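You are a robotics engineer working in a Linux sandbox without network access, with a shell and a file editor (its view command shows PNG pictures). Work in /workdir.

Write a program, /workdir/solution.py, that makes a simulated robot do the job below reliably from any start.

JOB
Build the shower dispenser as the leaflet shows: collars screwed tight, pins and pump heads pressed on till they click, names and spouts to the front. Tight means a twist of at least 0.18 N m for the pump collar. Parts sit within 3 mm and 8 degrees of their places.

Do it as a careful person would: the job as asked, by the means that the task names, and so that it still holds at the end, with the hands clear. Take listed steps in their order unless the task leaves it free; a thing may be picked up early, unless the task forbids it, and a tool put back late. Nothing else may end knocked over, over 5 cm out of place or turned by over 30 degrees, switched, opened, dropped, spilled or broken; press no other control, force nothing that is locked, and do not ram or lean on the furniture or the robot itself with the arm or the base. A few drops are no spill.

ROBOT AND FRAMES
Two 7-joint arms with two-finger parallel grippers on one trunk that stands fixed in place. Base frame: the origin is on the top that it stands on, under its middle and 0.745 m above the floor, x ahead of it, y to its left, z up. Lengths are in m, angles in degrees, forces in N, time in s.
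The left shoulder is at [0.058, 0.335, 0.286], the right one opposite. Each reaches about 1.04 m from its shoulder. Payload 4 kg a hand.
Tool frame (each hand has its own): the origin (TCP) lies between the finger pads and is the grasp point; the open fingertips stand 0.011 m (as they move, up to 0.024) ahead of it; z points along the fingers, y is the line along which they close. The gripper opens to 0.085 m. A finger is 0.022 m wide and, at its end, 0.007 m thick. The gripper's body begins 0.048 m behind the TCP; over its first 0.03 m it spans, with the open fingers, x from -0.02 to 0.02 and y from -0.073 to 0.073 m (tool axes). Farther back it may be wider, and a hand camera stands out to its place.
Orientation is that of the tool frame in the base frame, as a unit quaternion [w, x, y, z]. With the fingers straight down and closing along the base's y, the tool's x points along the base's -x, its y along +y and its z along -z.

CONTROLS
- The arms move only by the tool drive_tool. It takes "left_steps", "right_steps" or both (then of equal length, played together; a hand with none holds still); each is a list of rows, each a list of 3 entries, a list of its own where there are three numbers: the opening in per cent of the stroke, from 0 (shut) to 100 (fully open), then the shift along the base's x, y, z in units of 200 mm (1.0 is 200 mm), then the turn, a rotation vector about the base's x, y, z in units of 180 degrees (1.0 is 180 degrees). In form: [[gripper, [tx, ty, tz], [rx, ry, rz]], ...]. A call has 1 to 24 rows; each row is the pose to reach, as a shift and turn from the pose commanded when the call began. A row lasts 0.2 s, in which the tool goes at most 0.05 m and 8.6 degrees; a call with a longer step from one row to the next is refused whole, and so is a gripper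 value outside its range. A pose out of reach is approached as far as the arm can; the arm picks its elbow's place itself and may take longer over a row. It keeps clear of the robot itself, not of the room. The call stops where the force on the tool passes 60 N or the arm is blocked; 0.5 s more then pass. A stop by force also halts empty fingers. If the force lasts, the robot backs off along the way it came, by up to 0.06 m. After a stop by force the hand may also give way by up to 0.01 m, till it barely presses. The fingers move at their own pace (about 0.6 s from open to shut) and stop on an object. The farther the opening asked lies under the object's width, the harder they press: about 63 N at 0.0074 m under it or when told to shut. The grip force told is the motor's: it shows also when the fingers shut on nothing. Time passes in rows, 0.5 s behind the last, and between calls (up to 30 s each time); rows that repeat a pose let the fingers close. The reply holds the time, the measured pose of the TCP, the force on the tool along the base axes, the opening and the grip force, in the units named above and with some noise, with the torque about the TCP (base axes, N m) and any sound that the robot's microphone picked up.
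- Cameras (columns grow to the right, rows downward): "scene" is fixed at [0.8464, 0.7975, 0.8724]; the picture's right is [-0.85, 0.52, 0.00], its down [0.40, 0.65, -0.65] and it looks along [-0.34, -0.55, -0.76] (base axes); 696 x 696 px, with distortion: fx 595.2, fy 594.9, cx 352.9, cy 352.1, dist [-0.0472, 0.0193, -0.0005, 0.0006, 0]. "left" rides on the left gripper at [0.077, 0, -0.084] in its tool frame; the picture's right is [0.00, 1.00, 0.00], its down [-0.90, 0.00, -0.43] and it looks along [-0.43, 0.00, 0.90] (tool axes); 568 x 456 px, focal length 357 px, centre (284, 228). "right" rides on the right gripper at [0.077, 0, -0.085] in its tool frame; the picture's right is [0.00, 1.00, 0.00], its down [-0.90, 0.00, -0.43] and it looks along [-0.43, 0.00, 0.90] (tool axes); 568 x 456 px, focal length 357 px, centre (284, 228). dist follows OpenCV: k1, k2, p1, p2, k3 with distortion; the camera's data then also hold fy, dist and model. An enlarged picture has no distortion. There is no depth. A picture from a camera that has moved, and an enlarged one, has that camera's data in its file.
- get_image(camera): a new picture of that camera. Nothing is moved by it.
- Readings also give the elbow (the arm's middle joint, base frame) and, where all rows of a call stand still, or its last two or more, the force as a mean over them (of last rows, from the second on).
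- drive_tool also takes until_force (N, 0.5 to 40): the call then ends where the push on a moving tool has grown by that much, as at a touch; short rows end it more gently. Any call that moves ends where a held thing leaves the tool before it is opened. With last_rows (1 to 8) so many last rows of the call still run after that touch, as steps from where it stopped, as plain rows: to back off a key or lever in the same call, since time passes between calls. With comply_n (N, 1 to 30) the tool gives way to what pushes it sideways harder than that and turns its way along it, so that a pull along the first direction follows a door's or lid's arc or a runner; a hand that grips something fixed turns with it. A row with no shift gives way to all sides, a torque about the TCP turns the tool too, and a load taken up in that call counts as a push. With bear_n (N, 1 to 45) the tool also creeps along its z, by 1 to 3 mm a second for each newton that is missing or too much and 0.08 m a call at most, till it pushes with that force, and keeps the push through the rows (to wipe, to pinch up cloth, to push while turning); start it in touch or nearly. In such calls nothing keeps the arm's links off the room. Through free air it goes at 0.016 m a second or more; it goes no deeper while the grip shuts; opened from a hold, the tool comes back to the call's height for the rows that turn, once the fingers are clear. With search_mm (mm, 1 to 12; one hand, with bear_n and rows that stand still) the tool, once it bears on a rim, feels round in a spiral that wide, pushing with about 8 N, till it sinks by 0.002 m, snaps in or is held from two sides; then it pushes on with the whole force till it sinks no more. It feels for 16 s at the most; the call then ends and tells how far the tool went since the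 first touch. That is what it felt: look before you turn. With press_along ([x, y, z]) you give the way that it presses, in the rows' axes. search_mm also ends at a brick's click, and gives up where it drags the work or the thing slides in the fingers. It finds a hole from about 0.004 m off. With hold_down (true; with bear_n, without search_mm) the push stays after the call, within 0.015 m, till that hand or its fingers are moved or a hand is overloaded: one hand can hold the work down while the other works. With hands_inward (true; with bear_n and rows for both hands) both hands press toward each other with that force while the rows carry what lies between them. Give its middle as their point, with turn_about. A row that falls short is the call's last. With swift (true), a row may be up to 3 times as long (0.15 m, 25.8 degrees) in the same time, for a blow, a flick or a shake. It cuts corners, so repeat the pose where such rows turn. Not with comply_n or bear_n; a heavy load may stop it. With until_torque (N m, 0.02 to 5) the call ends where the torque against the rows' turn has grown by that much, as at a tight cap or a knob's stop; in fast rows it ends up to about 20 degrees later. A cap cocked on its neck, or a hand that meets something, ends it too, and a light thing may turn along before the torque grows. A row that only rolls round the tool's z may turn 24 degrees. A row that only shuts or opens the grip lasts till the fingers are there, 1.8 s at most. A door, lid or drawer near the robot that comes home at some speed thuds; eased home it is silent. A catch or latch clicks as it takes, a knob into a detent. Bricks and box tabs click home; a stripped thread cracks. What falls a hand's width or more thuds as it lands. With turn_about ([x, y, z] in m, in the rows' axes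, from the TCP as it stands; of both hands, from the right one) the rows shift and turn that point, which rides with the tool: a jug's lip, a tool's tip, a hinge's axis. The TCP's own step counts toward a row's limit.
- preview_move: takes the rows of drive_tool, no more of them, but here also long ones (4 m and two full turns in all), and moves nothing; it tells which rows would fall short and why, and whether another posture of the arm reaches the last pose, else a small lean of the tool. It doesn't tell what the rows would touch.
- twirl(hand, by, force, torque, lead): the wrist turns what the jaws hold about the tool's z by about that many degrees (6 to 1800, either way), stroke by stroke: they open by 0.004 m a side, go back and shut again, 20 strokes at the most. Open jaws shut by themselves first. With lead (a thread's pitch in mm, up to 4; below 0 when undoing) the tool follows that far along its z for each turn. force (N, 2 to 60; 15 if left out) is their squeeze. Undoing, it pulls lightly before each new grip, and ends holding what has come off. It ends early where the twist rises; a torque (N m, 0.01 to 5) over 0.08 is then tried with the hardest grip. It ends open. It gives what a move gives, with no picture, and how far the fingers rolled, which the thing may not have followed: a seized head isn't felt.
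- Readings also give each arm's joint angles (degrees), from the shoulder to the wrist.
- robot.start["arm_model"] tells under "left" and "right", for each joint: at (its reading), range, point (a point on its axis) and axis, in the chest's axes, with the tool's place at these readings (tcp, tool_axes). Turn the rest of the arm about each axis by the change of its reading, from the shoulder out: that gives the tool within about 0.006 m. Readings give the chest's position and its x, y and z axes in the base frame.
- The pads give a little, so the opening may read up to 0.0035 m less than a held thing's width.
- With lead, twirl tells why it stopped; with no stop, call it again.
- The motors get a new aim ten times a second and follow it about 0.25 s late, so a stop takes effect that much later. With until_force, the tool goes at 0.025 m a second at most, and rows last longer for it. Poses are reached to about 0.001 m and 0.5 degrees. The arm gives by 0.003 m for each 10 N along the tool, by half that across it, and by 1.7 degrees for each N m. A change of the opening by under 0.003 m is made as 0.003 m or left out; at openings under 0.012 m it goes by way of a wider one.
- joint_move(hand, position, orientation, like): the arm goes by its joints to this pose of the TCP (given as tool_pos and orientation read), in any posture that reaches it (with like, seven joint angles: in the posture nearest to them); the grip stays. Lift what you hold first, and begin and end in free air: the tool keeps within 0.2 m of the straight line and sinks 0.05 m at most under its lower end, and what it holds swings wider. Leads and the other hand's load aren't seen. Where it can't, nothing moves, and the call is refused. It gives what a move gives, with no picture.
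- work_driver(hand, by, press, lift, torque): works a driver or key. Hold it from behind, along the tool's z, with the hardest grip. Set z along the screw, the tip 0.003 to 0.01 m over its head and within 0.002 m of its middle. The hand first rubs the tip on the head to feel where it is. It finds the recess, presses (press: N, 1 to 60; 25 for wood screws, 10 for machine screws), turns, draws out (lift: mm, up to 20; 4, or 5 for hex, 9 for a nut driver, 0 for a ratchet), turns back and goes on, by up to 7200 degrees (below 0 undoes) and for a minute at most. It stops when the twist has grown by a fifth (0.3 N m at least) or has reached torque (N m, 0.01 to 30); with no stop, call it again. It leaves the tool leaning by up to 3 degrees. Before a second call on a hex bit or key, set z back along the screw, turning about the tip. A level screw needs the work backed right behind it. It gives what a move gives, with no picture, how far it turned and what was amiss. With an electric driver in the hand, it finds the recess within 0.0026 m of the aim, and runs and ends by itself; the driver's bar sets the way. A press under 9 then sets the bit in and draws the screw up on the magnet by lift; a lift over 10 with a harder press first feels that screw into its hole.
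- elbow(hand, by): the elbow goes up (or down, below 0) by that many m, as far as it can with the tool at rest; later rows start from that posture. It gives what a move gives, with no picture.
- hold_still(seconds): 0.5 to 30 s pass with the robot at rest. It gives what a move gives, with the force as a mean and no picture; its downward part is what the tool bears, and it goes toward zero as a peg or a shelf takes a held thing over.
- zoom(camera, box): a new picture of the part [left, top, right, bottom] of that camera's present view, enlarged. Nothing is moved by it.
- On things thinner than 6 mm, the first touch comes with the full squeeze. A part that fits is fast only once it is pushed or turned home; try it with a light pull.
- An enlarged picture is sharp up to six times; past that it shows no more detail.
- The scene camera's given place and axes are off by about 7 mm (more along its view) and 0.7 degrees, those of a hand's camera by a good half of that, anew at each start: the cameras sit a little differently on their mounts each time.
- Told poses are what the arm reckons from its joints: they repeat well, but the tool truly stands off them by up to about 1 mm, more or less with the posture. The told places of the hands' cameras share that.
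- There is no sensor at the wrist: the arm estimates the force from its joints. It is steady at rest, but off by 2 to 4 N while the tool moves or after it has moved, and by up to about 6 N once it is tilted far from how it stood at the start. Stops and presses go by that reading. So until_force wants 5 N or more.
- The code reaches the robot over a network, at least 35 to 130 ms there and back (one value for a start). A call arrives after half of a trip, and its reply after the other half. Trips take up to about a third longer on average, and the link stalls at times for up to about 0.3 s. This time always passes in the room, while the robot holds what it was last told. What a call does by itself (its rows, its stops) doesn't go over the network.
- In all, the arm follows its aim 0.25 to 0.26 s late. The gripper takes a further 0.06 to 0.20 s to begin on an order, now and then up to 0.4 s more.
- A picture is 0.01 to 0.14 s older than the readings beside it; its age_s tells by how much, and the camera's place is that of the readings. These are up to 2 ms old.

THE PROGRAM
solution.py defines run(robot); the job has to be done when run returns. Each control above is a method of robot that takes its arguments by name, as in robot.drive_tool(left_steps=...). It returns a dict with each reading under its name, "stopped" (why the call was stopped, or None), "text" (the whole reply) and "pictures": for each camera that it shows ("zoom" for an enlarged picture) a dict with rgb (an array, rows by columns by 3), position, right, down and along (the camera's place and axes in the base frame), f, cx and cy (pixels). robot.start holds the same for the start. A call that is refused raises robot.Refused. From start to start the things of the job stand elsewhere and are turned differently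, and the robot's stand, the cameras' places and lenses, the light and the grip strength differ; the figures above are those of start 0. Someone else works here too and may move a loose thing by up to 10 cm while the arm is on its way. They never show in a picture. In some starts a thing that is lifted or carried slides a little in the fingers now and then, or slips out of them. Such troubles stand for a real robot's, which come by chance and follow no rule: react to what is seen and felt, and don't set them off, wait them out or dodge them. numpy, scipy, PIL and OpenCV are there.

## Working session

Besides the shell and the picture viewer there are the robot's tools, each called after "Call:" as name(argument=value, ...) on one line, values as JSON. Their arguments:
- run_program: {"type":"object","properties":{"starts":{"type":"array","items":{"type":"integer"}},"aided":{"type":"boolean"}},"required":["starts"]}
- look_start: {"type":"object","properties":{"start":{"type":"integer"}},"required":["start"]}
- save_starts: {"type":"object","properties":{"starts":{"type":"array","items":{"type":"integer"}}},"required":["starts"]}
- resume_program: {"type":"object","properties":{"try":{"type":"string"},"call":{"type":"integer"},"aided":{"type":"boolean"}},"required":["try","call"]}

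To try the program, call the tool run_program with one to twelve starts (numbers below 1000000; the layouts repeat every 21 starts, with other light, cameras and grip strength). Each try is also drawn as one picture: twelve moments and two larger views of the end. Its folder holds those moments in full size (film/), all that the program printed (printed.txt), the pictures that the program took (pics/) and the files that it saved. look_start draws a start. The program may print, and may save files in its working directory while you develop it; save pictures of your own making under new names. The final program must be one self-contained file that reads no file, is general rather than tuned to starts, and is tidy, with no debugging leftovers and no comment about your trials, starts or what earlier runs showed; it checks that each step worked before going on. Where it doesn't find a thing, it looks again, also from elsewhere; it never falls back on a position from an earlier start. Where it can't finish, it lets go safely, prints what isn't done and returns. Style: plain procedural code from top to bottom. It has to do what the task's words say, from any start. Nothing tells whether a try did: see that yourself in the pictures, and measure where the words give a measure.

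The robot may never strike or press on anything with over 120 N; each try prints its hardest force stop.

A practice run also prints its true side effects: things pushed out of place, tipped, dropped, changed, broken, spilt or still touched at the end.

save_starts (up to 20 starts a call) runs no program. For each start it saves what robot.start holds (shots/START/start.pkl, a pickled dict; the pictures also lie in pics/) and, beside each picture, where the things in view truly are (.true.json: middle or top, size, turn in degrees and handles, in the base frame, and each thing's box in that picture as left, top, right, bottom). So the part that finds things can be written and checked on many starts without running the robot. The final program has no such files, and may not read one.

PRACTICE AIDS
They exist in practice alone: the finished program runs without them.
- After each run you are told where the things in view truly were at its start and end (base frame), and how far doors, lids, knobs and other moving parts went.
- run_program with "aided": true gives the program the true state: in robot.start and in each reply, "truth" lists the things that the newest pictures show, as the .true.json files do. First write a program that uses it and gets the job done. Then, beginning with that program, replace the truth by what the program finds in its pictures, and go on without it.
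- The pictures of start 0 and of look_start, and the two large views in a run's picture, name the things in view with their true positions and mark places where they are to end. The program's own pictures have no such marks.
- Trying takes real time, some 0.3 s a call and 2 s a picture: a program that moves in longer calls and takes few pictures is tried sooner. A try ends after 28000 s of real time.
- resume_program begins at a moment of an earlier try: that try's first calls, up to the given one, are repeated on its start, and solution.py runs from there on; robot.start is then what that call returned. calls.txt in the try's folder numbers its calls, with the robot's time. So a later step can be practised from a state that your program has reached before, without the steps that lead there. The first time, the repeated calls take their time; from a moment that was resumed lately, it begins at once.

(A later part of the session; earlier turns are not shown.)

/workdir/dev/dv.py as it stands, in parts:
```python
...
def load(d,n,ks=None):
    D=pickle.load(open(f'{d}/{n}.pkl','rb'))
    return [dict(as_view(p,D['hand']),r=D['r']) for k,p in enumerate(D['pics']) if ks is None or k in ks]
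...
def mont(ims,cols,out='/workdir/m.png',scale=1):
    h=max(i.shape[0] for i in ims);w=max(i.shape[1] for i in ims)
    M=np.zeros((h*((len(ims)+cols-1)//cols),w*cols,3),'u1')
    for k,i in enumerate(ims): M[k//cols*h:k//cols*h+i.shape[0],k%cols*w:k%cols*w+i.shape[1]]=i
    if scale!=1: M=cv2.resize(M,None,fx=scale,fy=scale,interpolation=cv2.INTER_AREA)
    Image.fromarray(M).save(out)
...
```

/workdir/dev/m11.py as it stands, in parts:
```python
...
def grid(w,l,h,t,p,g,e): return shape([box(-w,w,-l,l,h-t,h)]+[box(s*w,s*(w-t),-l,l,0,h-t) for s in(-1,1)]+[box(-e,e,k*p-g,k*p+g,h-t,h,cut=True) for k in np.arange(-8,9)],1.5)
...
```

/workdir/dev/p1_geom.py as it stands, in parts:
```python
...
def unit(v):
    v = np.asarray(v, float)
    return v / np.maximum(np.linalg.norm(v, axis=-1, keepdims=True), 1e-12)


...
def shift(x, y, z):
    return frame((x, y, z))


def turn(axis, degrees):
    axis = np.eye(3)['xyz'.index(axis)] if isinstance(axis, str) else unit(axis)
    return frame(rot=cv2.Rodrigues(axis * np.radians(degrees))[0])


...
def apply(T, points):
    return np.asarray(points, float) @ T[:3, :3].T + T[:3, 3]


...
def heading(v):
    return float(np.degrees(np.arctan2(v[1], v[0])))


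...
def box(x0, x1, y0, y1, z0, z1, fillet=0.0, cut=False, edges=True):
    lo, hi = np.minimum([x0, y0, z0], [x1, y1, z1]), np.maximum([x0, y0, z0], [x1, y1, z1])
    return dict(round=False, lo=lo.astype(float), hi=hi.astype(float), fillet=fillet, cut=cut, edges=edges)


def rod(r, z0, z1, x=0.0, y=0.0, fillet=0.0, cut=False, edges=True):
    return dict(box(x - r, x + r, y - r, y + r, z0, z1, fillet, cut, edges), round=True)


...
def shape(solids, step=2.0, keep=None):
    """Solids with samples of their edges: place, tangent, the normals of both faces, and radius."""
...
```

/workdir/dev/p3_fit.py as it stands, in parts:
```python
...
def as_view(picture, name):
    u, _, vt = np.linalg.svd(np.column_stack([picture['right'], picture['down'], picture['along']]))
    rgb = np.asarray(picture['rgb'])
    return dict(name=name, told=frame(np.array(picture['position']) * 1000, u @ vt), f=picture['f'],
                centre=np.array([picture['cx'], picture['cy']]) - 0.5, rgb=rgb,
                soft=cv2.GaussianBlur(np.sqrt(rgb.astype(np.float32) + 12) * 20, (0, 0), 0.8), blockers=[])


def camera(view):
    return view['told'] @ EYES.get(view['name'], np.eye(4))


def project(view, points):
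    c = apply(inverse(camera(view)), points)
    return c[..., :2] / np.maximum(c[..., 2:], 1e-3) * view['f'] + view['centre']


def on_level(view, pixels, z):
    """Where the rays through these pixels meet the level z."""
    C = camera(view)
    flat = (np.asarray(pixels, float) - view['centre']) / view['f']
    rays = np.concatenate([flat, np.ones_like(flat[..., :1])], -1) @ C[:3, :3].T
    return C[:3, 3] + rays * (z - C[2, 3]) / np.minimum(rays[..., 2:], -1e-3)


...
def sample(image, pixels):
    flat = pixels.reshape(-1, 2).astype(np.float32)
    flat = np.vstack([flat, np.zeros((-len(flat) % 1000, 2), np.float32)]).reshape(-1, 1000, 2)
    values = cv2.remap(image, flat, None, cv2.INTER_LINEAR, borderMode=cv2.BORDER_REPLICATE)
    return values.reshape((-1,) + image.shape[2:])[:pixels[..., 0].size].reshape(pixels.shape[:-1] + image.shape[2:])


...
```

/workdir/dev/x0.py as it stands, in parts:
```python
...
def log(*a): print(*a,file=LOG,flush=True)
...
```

View /workdir/m.png

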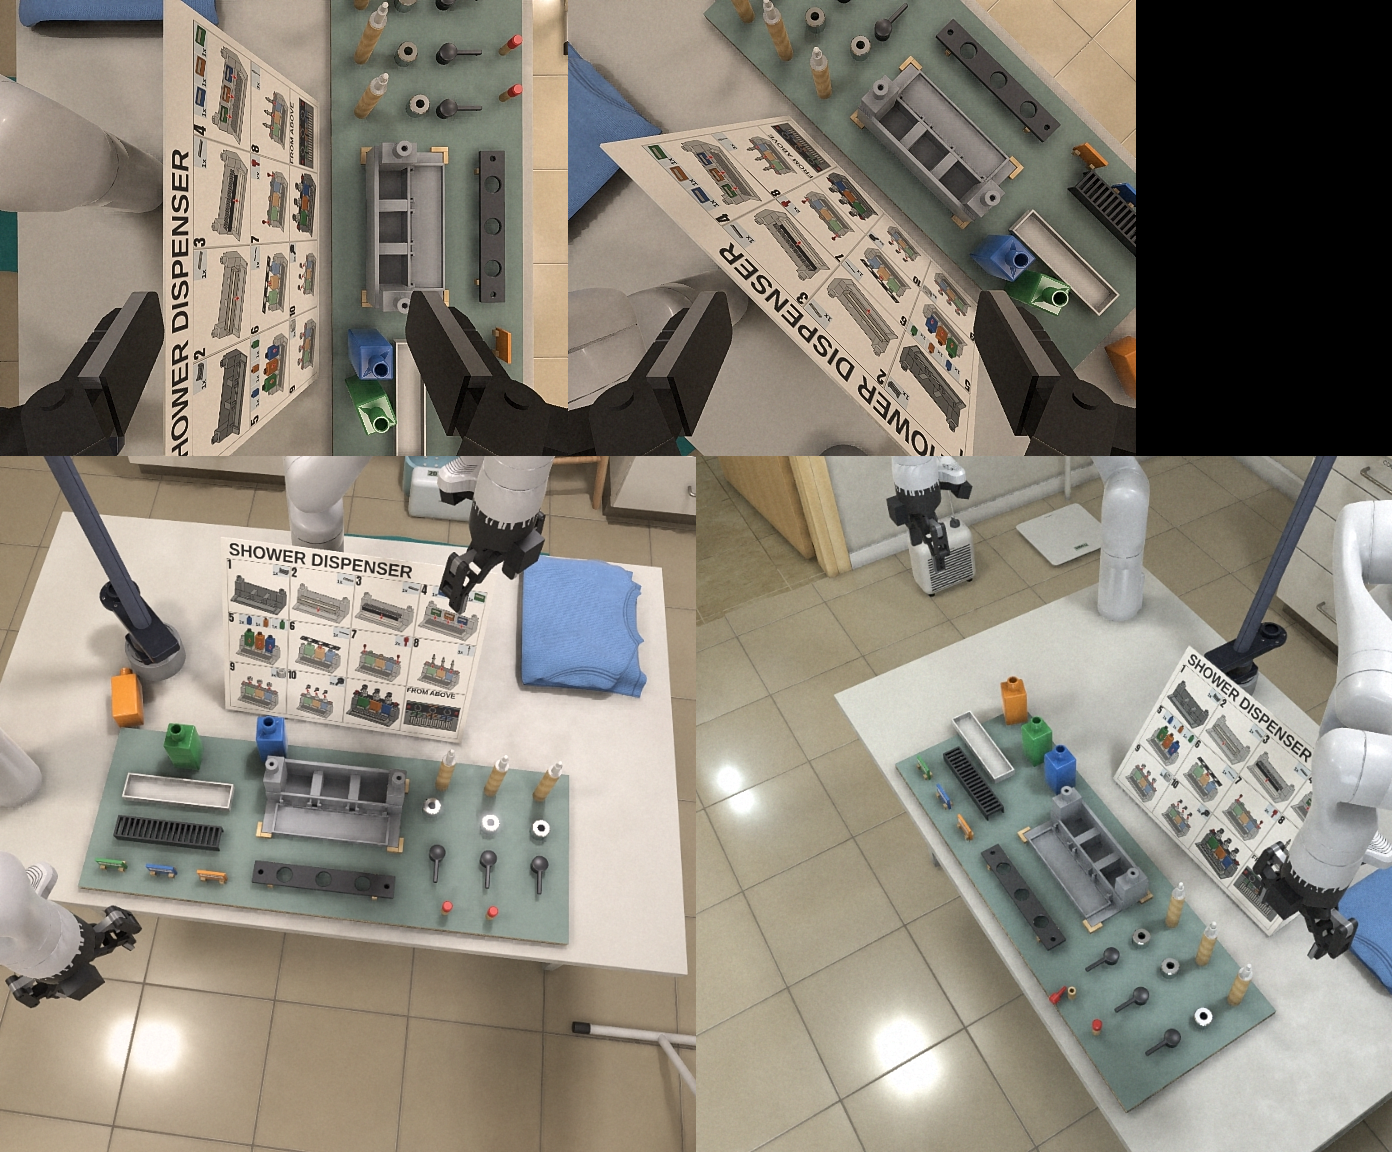

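```bash
cd /workdir; cat > dev/m13.py <<'E'
exec(open('/workdir/dev/dv.py').read())
def sv(k):
    p=pickle.load(open(f'shots/{k}/start.pkl','rb'))['pictures']['scene'];v=as_view(p,'scene')
    K=np.array([[p['f'],0,p['cx']-.5],[0,p.get('fy',p['f']),p['cy']-.5],[0,0,1]])
    return v,lambda px:cv2.undistortPoints(np.array(px,float).reshape(-1,1,2),K,np.array(p['dist'],float))[:,0]*v['f']+v['centre']
def tri(obs):
    A=np.zeros((3,3));b=np.zeros(3)
    for v,px in obs:
        o=camera(v)[:3,3];d=unit(on_level(v,px,0)-o);M=np.eye(3)-np.outer(d,d);A+=M;b+=M@o
    return np.linalg.solve(A,b)
if __name__=='__main__':
  v9,u9=sv(9);v17,u17=sv(17);v0,u0=sv(0)
  for v,u,a,b,t in((v9,u9,(226,254),(460,286),(222,82)),(v17,u17,(419,323),(575,480),(493,190))):
    A,B=on_level(v,u([a,b]),2);e=unit(B-A);o=camera(v)[:3,3];d=unit(on_level(v,u([t])[0],0)-o);P=o+d*((A-o)@e)/(d@e)
    print(A,B,np.linalg.norm(B-A),P,np.linalg.norm((P-A)[:2]),np.linalg.norm(P-A))
  L=load('runs/010_start0','leaf1')[0];print(on_level(L,np.array([[217,116.]]),2),on_level(L,np.array([[32,143.]]),250))
  print('pole top', tri([(v9,u9([(118,125)])[0]),(v17,u17([(551,195)])[0])]))
  ims=[]
  for k in (9,10,17,4):
    v,u=sv(k);c=project(v,np.array([-20,0,60.]));im=v['rgb'].copy()
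    x,y=c.astype(int);im=cv2.resize(np.pad(im,((99,99),(99,99),(0,0)))[y+9:y+189,x+9:x+189],None,fx=2.5,fy=2.5,interpolation=cv2.INTER_CUBIC)
    for sol in([rod(42,0,50)],[box(-130,40,-30,30,50,62)],[box(-68,-32,-18,18,62,400)]):
        b=shape(sol,6)
        for p in project(v,b['P']): cv2.circle(im,tuple(((p-(x-90,y-90)+.5)*2.5).astype(int).tolist()),1,(255,255,0),-1)
    ims.append(im)
  mont(ims,4)
E
python dev/m13.py
```

```text
[162.07  43.53   2.  ] [474.54 328.46   2.  ] 422.8707535990883 [ 53.62 162.46 257.65] 160.95896643299764 302.101319591003
[345.18  74.48   2.  ] [313.43 489.72   2.  ] 416.45777544916314 [203.78  63.66 267.1 ] 141.8176871030445 300.6455028509614
[[332.53 454.95   2.  ]] [[183.05 460.79 250.  ]]
pole top [-35.59  13.31 137.81]
```

View /workdir/m.png

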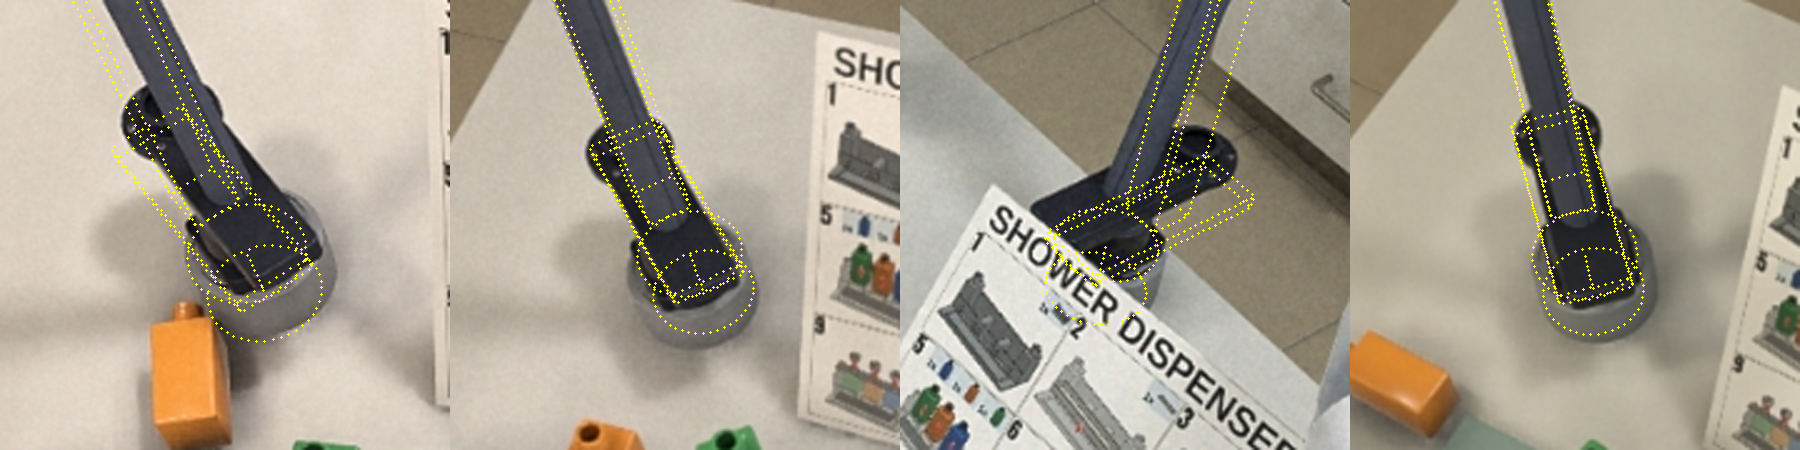

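```bash
cd /workdir
cat > dev/m14.py <<'E'
__name__='x';exec(open('/workdir/dev/m13.py').read())
import json,matplotlib
matplotlib.use('Agg');import matplotlib.pyplot as plt
fig,ax=plt.subplots(3,4,figsize=(18,12));ax=ax.ravel()
for i,k in enumerate((0,3,7,9,10,16,17,22)):
    v,u=sv(k);tr=json.load(open(glob.glob(f'shots/{k}/pics/*scene.true.json')[0]));tr=tr if isinstance(tr,list) else tr[list(tr)[0]]
    bar=[t for t in tr if 'bar' in t['name']][0]
    if i==0:print(bar)
    yaw=[x for kk,x in bar.items() if 'turn' in kk][0];W=shift(*np.array(bar['middle'][:2])*1000,12)@turn('z',yaw%180-90)@shift(-155,0,0)
    X,Y=np.meshgrid(np.arange(-90,200,2.),np.arange(-400,380,2.));c=sample(cv2.GaussianBlur(v['rgb'],(0,0),.7),project(v,apply(W,np.stack([X,Y,0*X+10],-1)))).reshape(-1,3).astype(float)
    l=np.log(c+6);m=np.median(l,0);print(k,np.exp(m)-6,(m[0]-m[1]).round(2),(m[2]-m[1]).round(2));l-=m
    ax[i].scatter(l[:,0]-l[:,1],l[:,2]-l[:,1],c=c/255,s=3);ax[i].set_xlim(-.8,1.8);ax[i].set_ylim(-1.1,1);ax[i].grid();ax[i].set_facecolor('#ffd')
    if i<3: ax[8+i].scatter(l[:,0]-l[:,2],l.mean(1),c=c/255,s=3);ax[8+i].set_xlim(-.6,1);ax[8+i].grid();ax[8+i].set_facecolor('#ffd')
v,u=sv(9);A,B=np.array([162.07,43.53,2]),np.array([474.54,328.46,2]);T=shift(*(A+B)/2)@turn('z',heading(B-A)-90)@turn('y',-31)
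Y,Z=np.meshgrid(np.arange(-230,230,.7),np.arange(320,-20,-.7));ax[11].imshow(sample(v['rgb'],project(v,apply(T,np.stack([0*Y,Y,Z],-1)))),extent=(-230,230,-20,320));ax[11].set_xticks(range(-200,201,50))
plt.tight_layout();plt.savefig('m.png',dpi=90)
E
python dev/m14.py
```

```text
Traceback (most recent call last):
  File "/workdir/dev/m14.py", line 2, in <module>
    import json,matplotlib
ModuleNotFoundError: No module named 'matplotlib'
```

View /workdir/m.png

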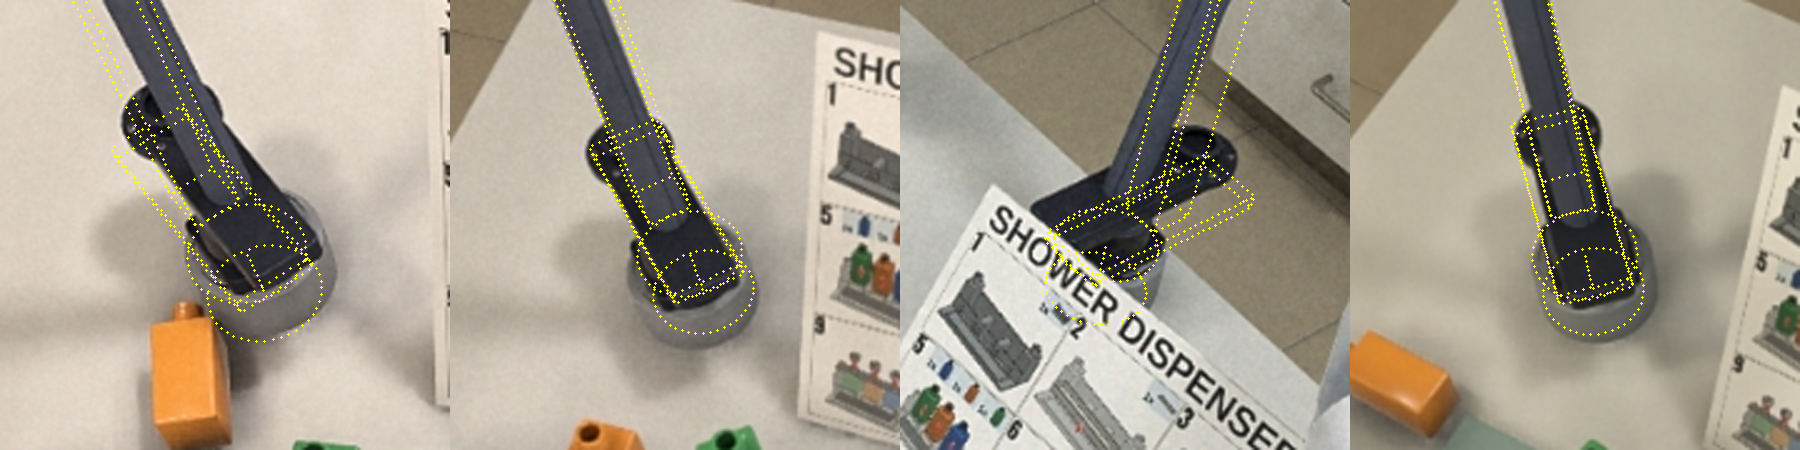

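```bash
cd /workdir; cat > dev/m14.py <<'E'
__name__='x';exec(open('/workdir/dev/m13.py').read())
import json
def sc(x,y,c,x0,y0,s=160):
    im=np.full((340,420,3),(255,255,220),'u1')
    for t in np.arange(-2,2.1,.5):
        cv2.line(im,(int((t-x0)*s),0),(int((t-x0)*s),340),(200,200,200) if t else (0,0,0));cv2.line(im,(0,int((y0-t)*s)),(420,int((y0-t)*s)),(200,200,200) if t else (0,0,0))
    a=np.clip((x-x0)*s,0,418).astype(int);b=np.clip((y0-y)*s,0,338).astype(int)
    for i in(0,1):
        for j in(0,1): im[b+i,a+j]=c
    return im
def truth(k):
    tr=json.load(open(glob.glob(f'shots/{k}/pics/*scene.true.json')[0]));return tr if isinstance(tr,list) else tr[list(tr)[0]]
def work(k):
    bar=[t for t in truth(k) if 'bar' in t['name']][0]
    yaw=[x for kk,x in bar.items() if 'turn' in kk][0];return shift(*np.array(bar['middle'][:2])*1000,12)@turn('z',yaw%180-90)@shift(-155,0,0)
if len(sys.argv)>1:
  A=[];B=[];print(truth(0)[0])
  for i,k in enumerate((0,3,7,9,10,16,17,22)):
    v,u=sv(k);W=work(k)
    X,Y=np.meshgrid(np.arange(-90,200,2.),np.arange(-400,380,2.));c=sample(cv2.GaussianBlur(v['rgb'],(0,0),.7),project(v,apply(W,np.stack([X,Y,0*X+10],-1)))).reshape(-1,3).astype(float)
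    l=np.log(c+6);m=np.median(l,0);print(k,np.exp(m)-6,(m[0]-m[1]).round(2),(m[2]-m[1]).round(2));l-=m
    A.append(sc(l[:,0]-l[:,1],l[:,2]-l[:,1],c,-.8,1))
    if i<3: B.append(sc(l[:,0]-l[:,1],l.mean(1),c,-.8,.8))
  v,u=sv(9);a,b=np.array([162.07,43.53,2]),np.array([474.54,328.46,2]);T=shift(*(a+b)/2)@turn('z',heading(b-a)-90)@turn('y',-31)
  Y,Z=np.meshgrid(np.arange(-210,210,1.),np.arange(320,-20,-1.));B.append(sample(v['rgb'],project(v,apply(T,np.stack([0*Y,Y,Z],-1)))))
  mont(A+B,4)
E
python dev/m14.py 1
```

```text
Traceback (most recent call last):
  File "/workdir/dev/m14.py", line 17, in <module>
    A=[];B=[];print(truth(0)[0])
                    ~~~~~~~~^^^
TypeError: 'float' object is not subscriptable
```

View /workdir/m.png

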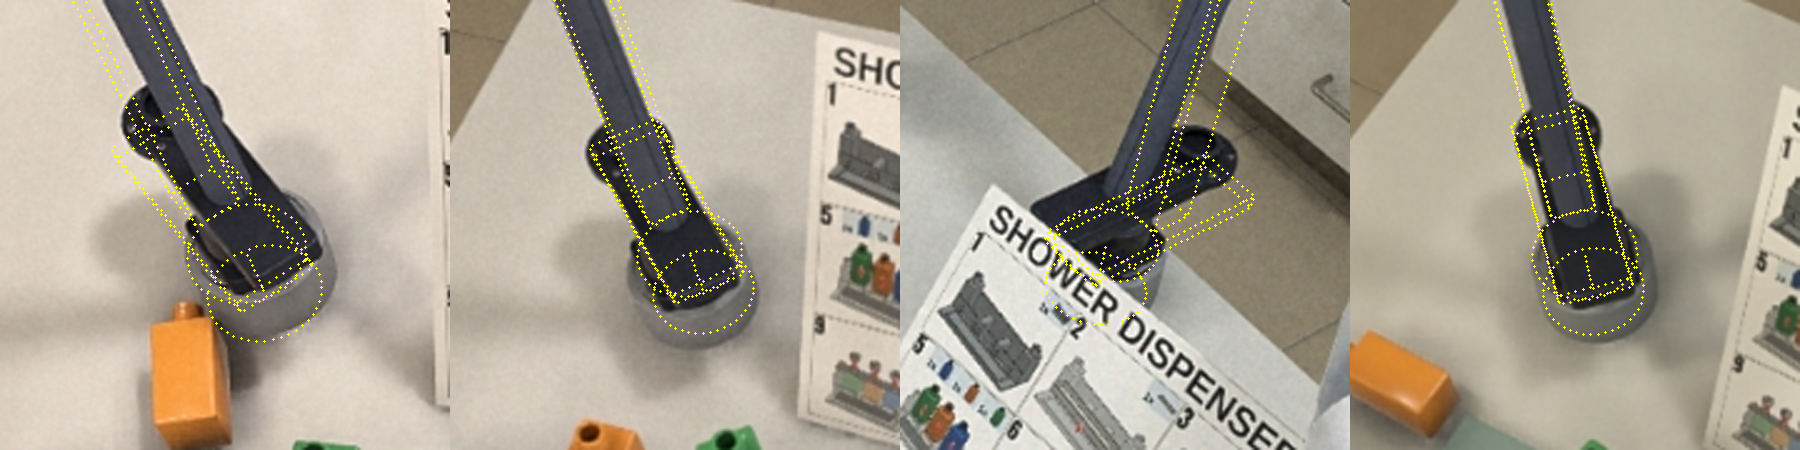

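```bash
cd /workdir; head -c 500 shots/0/pics/*scene.true.json; echo; sed -i "s/return tr if isinstance(tr,list) else tr\[list(tr)\[0\]\]/return [x for x in tr.values() if isinstance(x,list)][0]/" dev/m14.py; python dev/m14.py 1
```

```text
{"time_s": 0.0, "things": [{"name": "refill bottle", "centre": [0.4, 0.018, 0.064], "size": [0.044, 0.044, 0.104], "yaw": 21.0, "tilt": 0, "foot_top_z": [0.012, 0.116], "box": [332, 249, 362, 301]}, {"name": "name plate", "centre": [0.605, -0.079, 0.027], "size": [0.044, 0.005, 0.03], "yaw": 90.0, "tilt": 0, "foot_top_z": [0.012, 0.042], "box": [231, 282, 243, 306]}, {"name": "dosing pump", "centre": [0.4, 0.435, 0.078], "size": [0.021, 0.021, 0.127], "yaw": 90.0, "tilt": 0, "foot_top_z": [0.014
{'name': 'refill bottle', 'centre': [0.4, 0.018, 0.064], 'size': [0.044, 0.044, 0.104], 'yaw': 21.0, 'tilt': 0, 'foot_top_z': [0.012, 0.116], 'box': [332, 249, 362, 301]}Traceback (most recent call last):
  File "/workdir/dev/m14.py", line 19, in <module>
    v,u=sv(k);W=work(k)
                ~~~~^^^
  File "/workdir/dev/m14.py", line 15, in work
    yaw=[x for kk,x in bar.items() if 'turn' in kk][0];return shift(*np.array(bar['middle'][:2])*1000,12)@turn('z',yaw%180-90)@shift(-155,0,0)
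        ~~~~~~~~~~~~~~~~~~~~~~~~~~~~~~~~~~~~~~~~~~~^^^
IndexError: list index out of range
```

```bash
cd /workdir; sed -i "s/yaw=\[x for kk,x in bar.items() if 'turn' in kk\]\[0\]/yaw=bar['yaw']/; s/bar\['middle'\]/bar['centre']/" dev/m14.py; python dev/m14.py 1 | tail -8
```

```text
0 [ 99. 104.  93.] -0.05 -0.11
3 [133. 134. 117.] -0.01 -0.13
7 [ 94. 110. 107.] -0.15 -0.03
9 [126. 134. 125.] -0.06 -0.07
10 [123. 130. 121.] -0.05 -0.07
16 [119. 119. 107.] 0.0 -0.1
17 [112. 127. 122.] -0.12 -0.04
22 [ 96. 105.  94.] -0.08 -0.1
```

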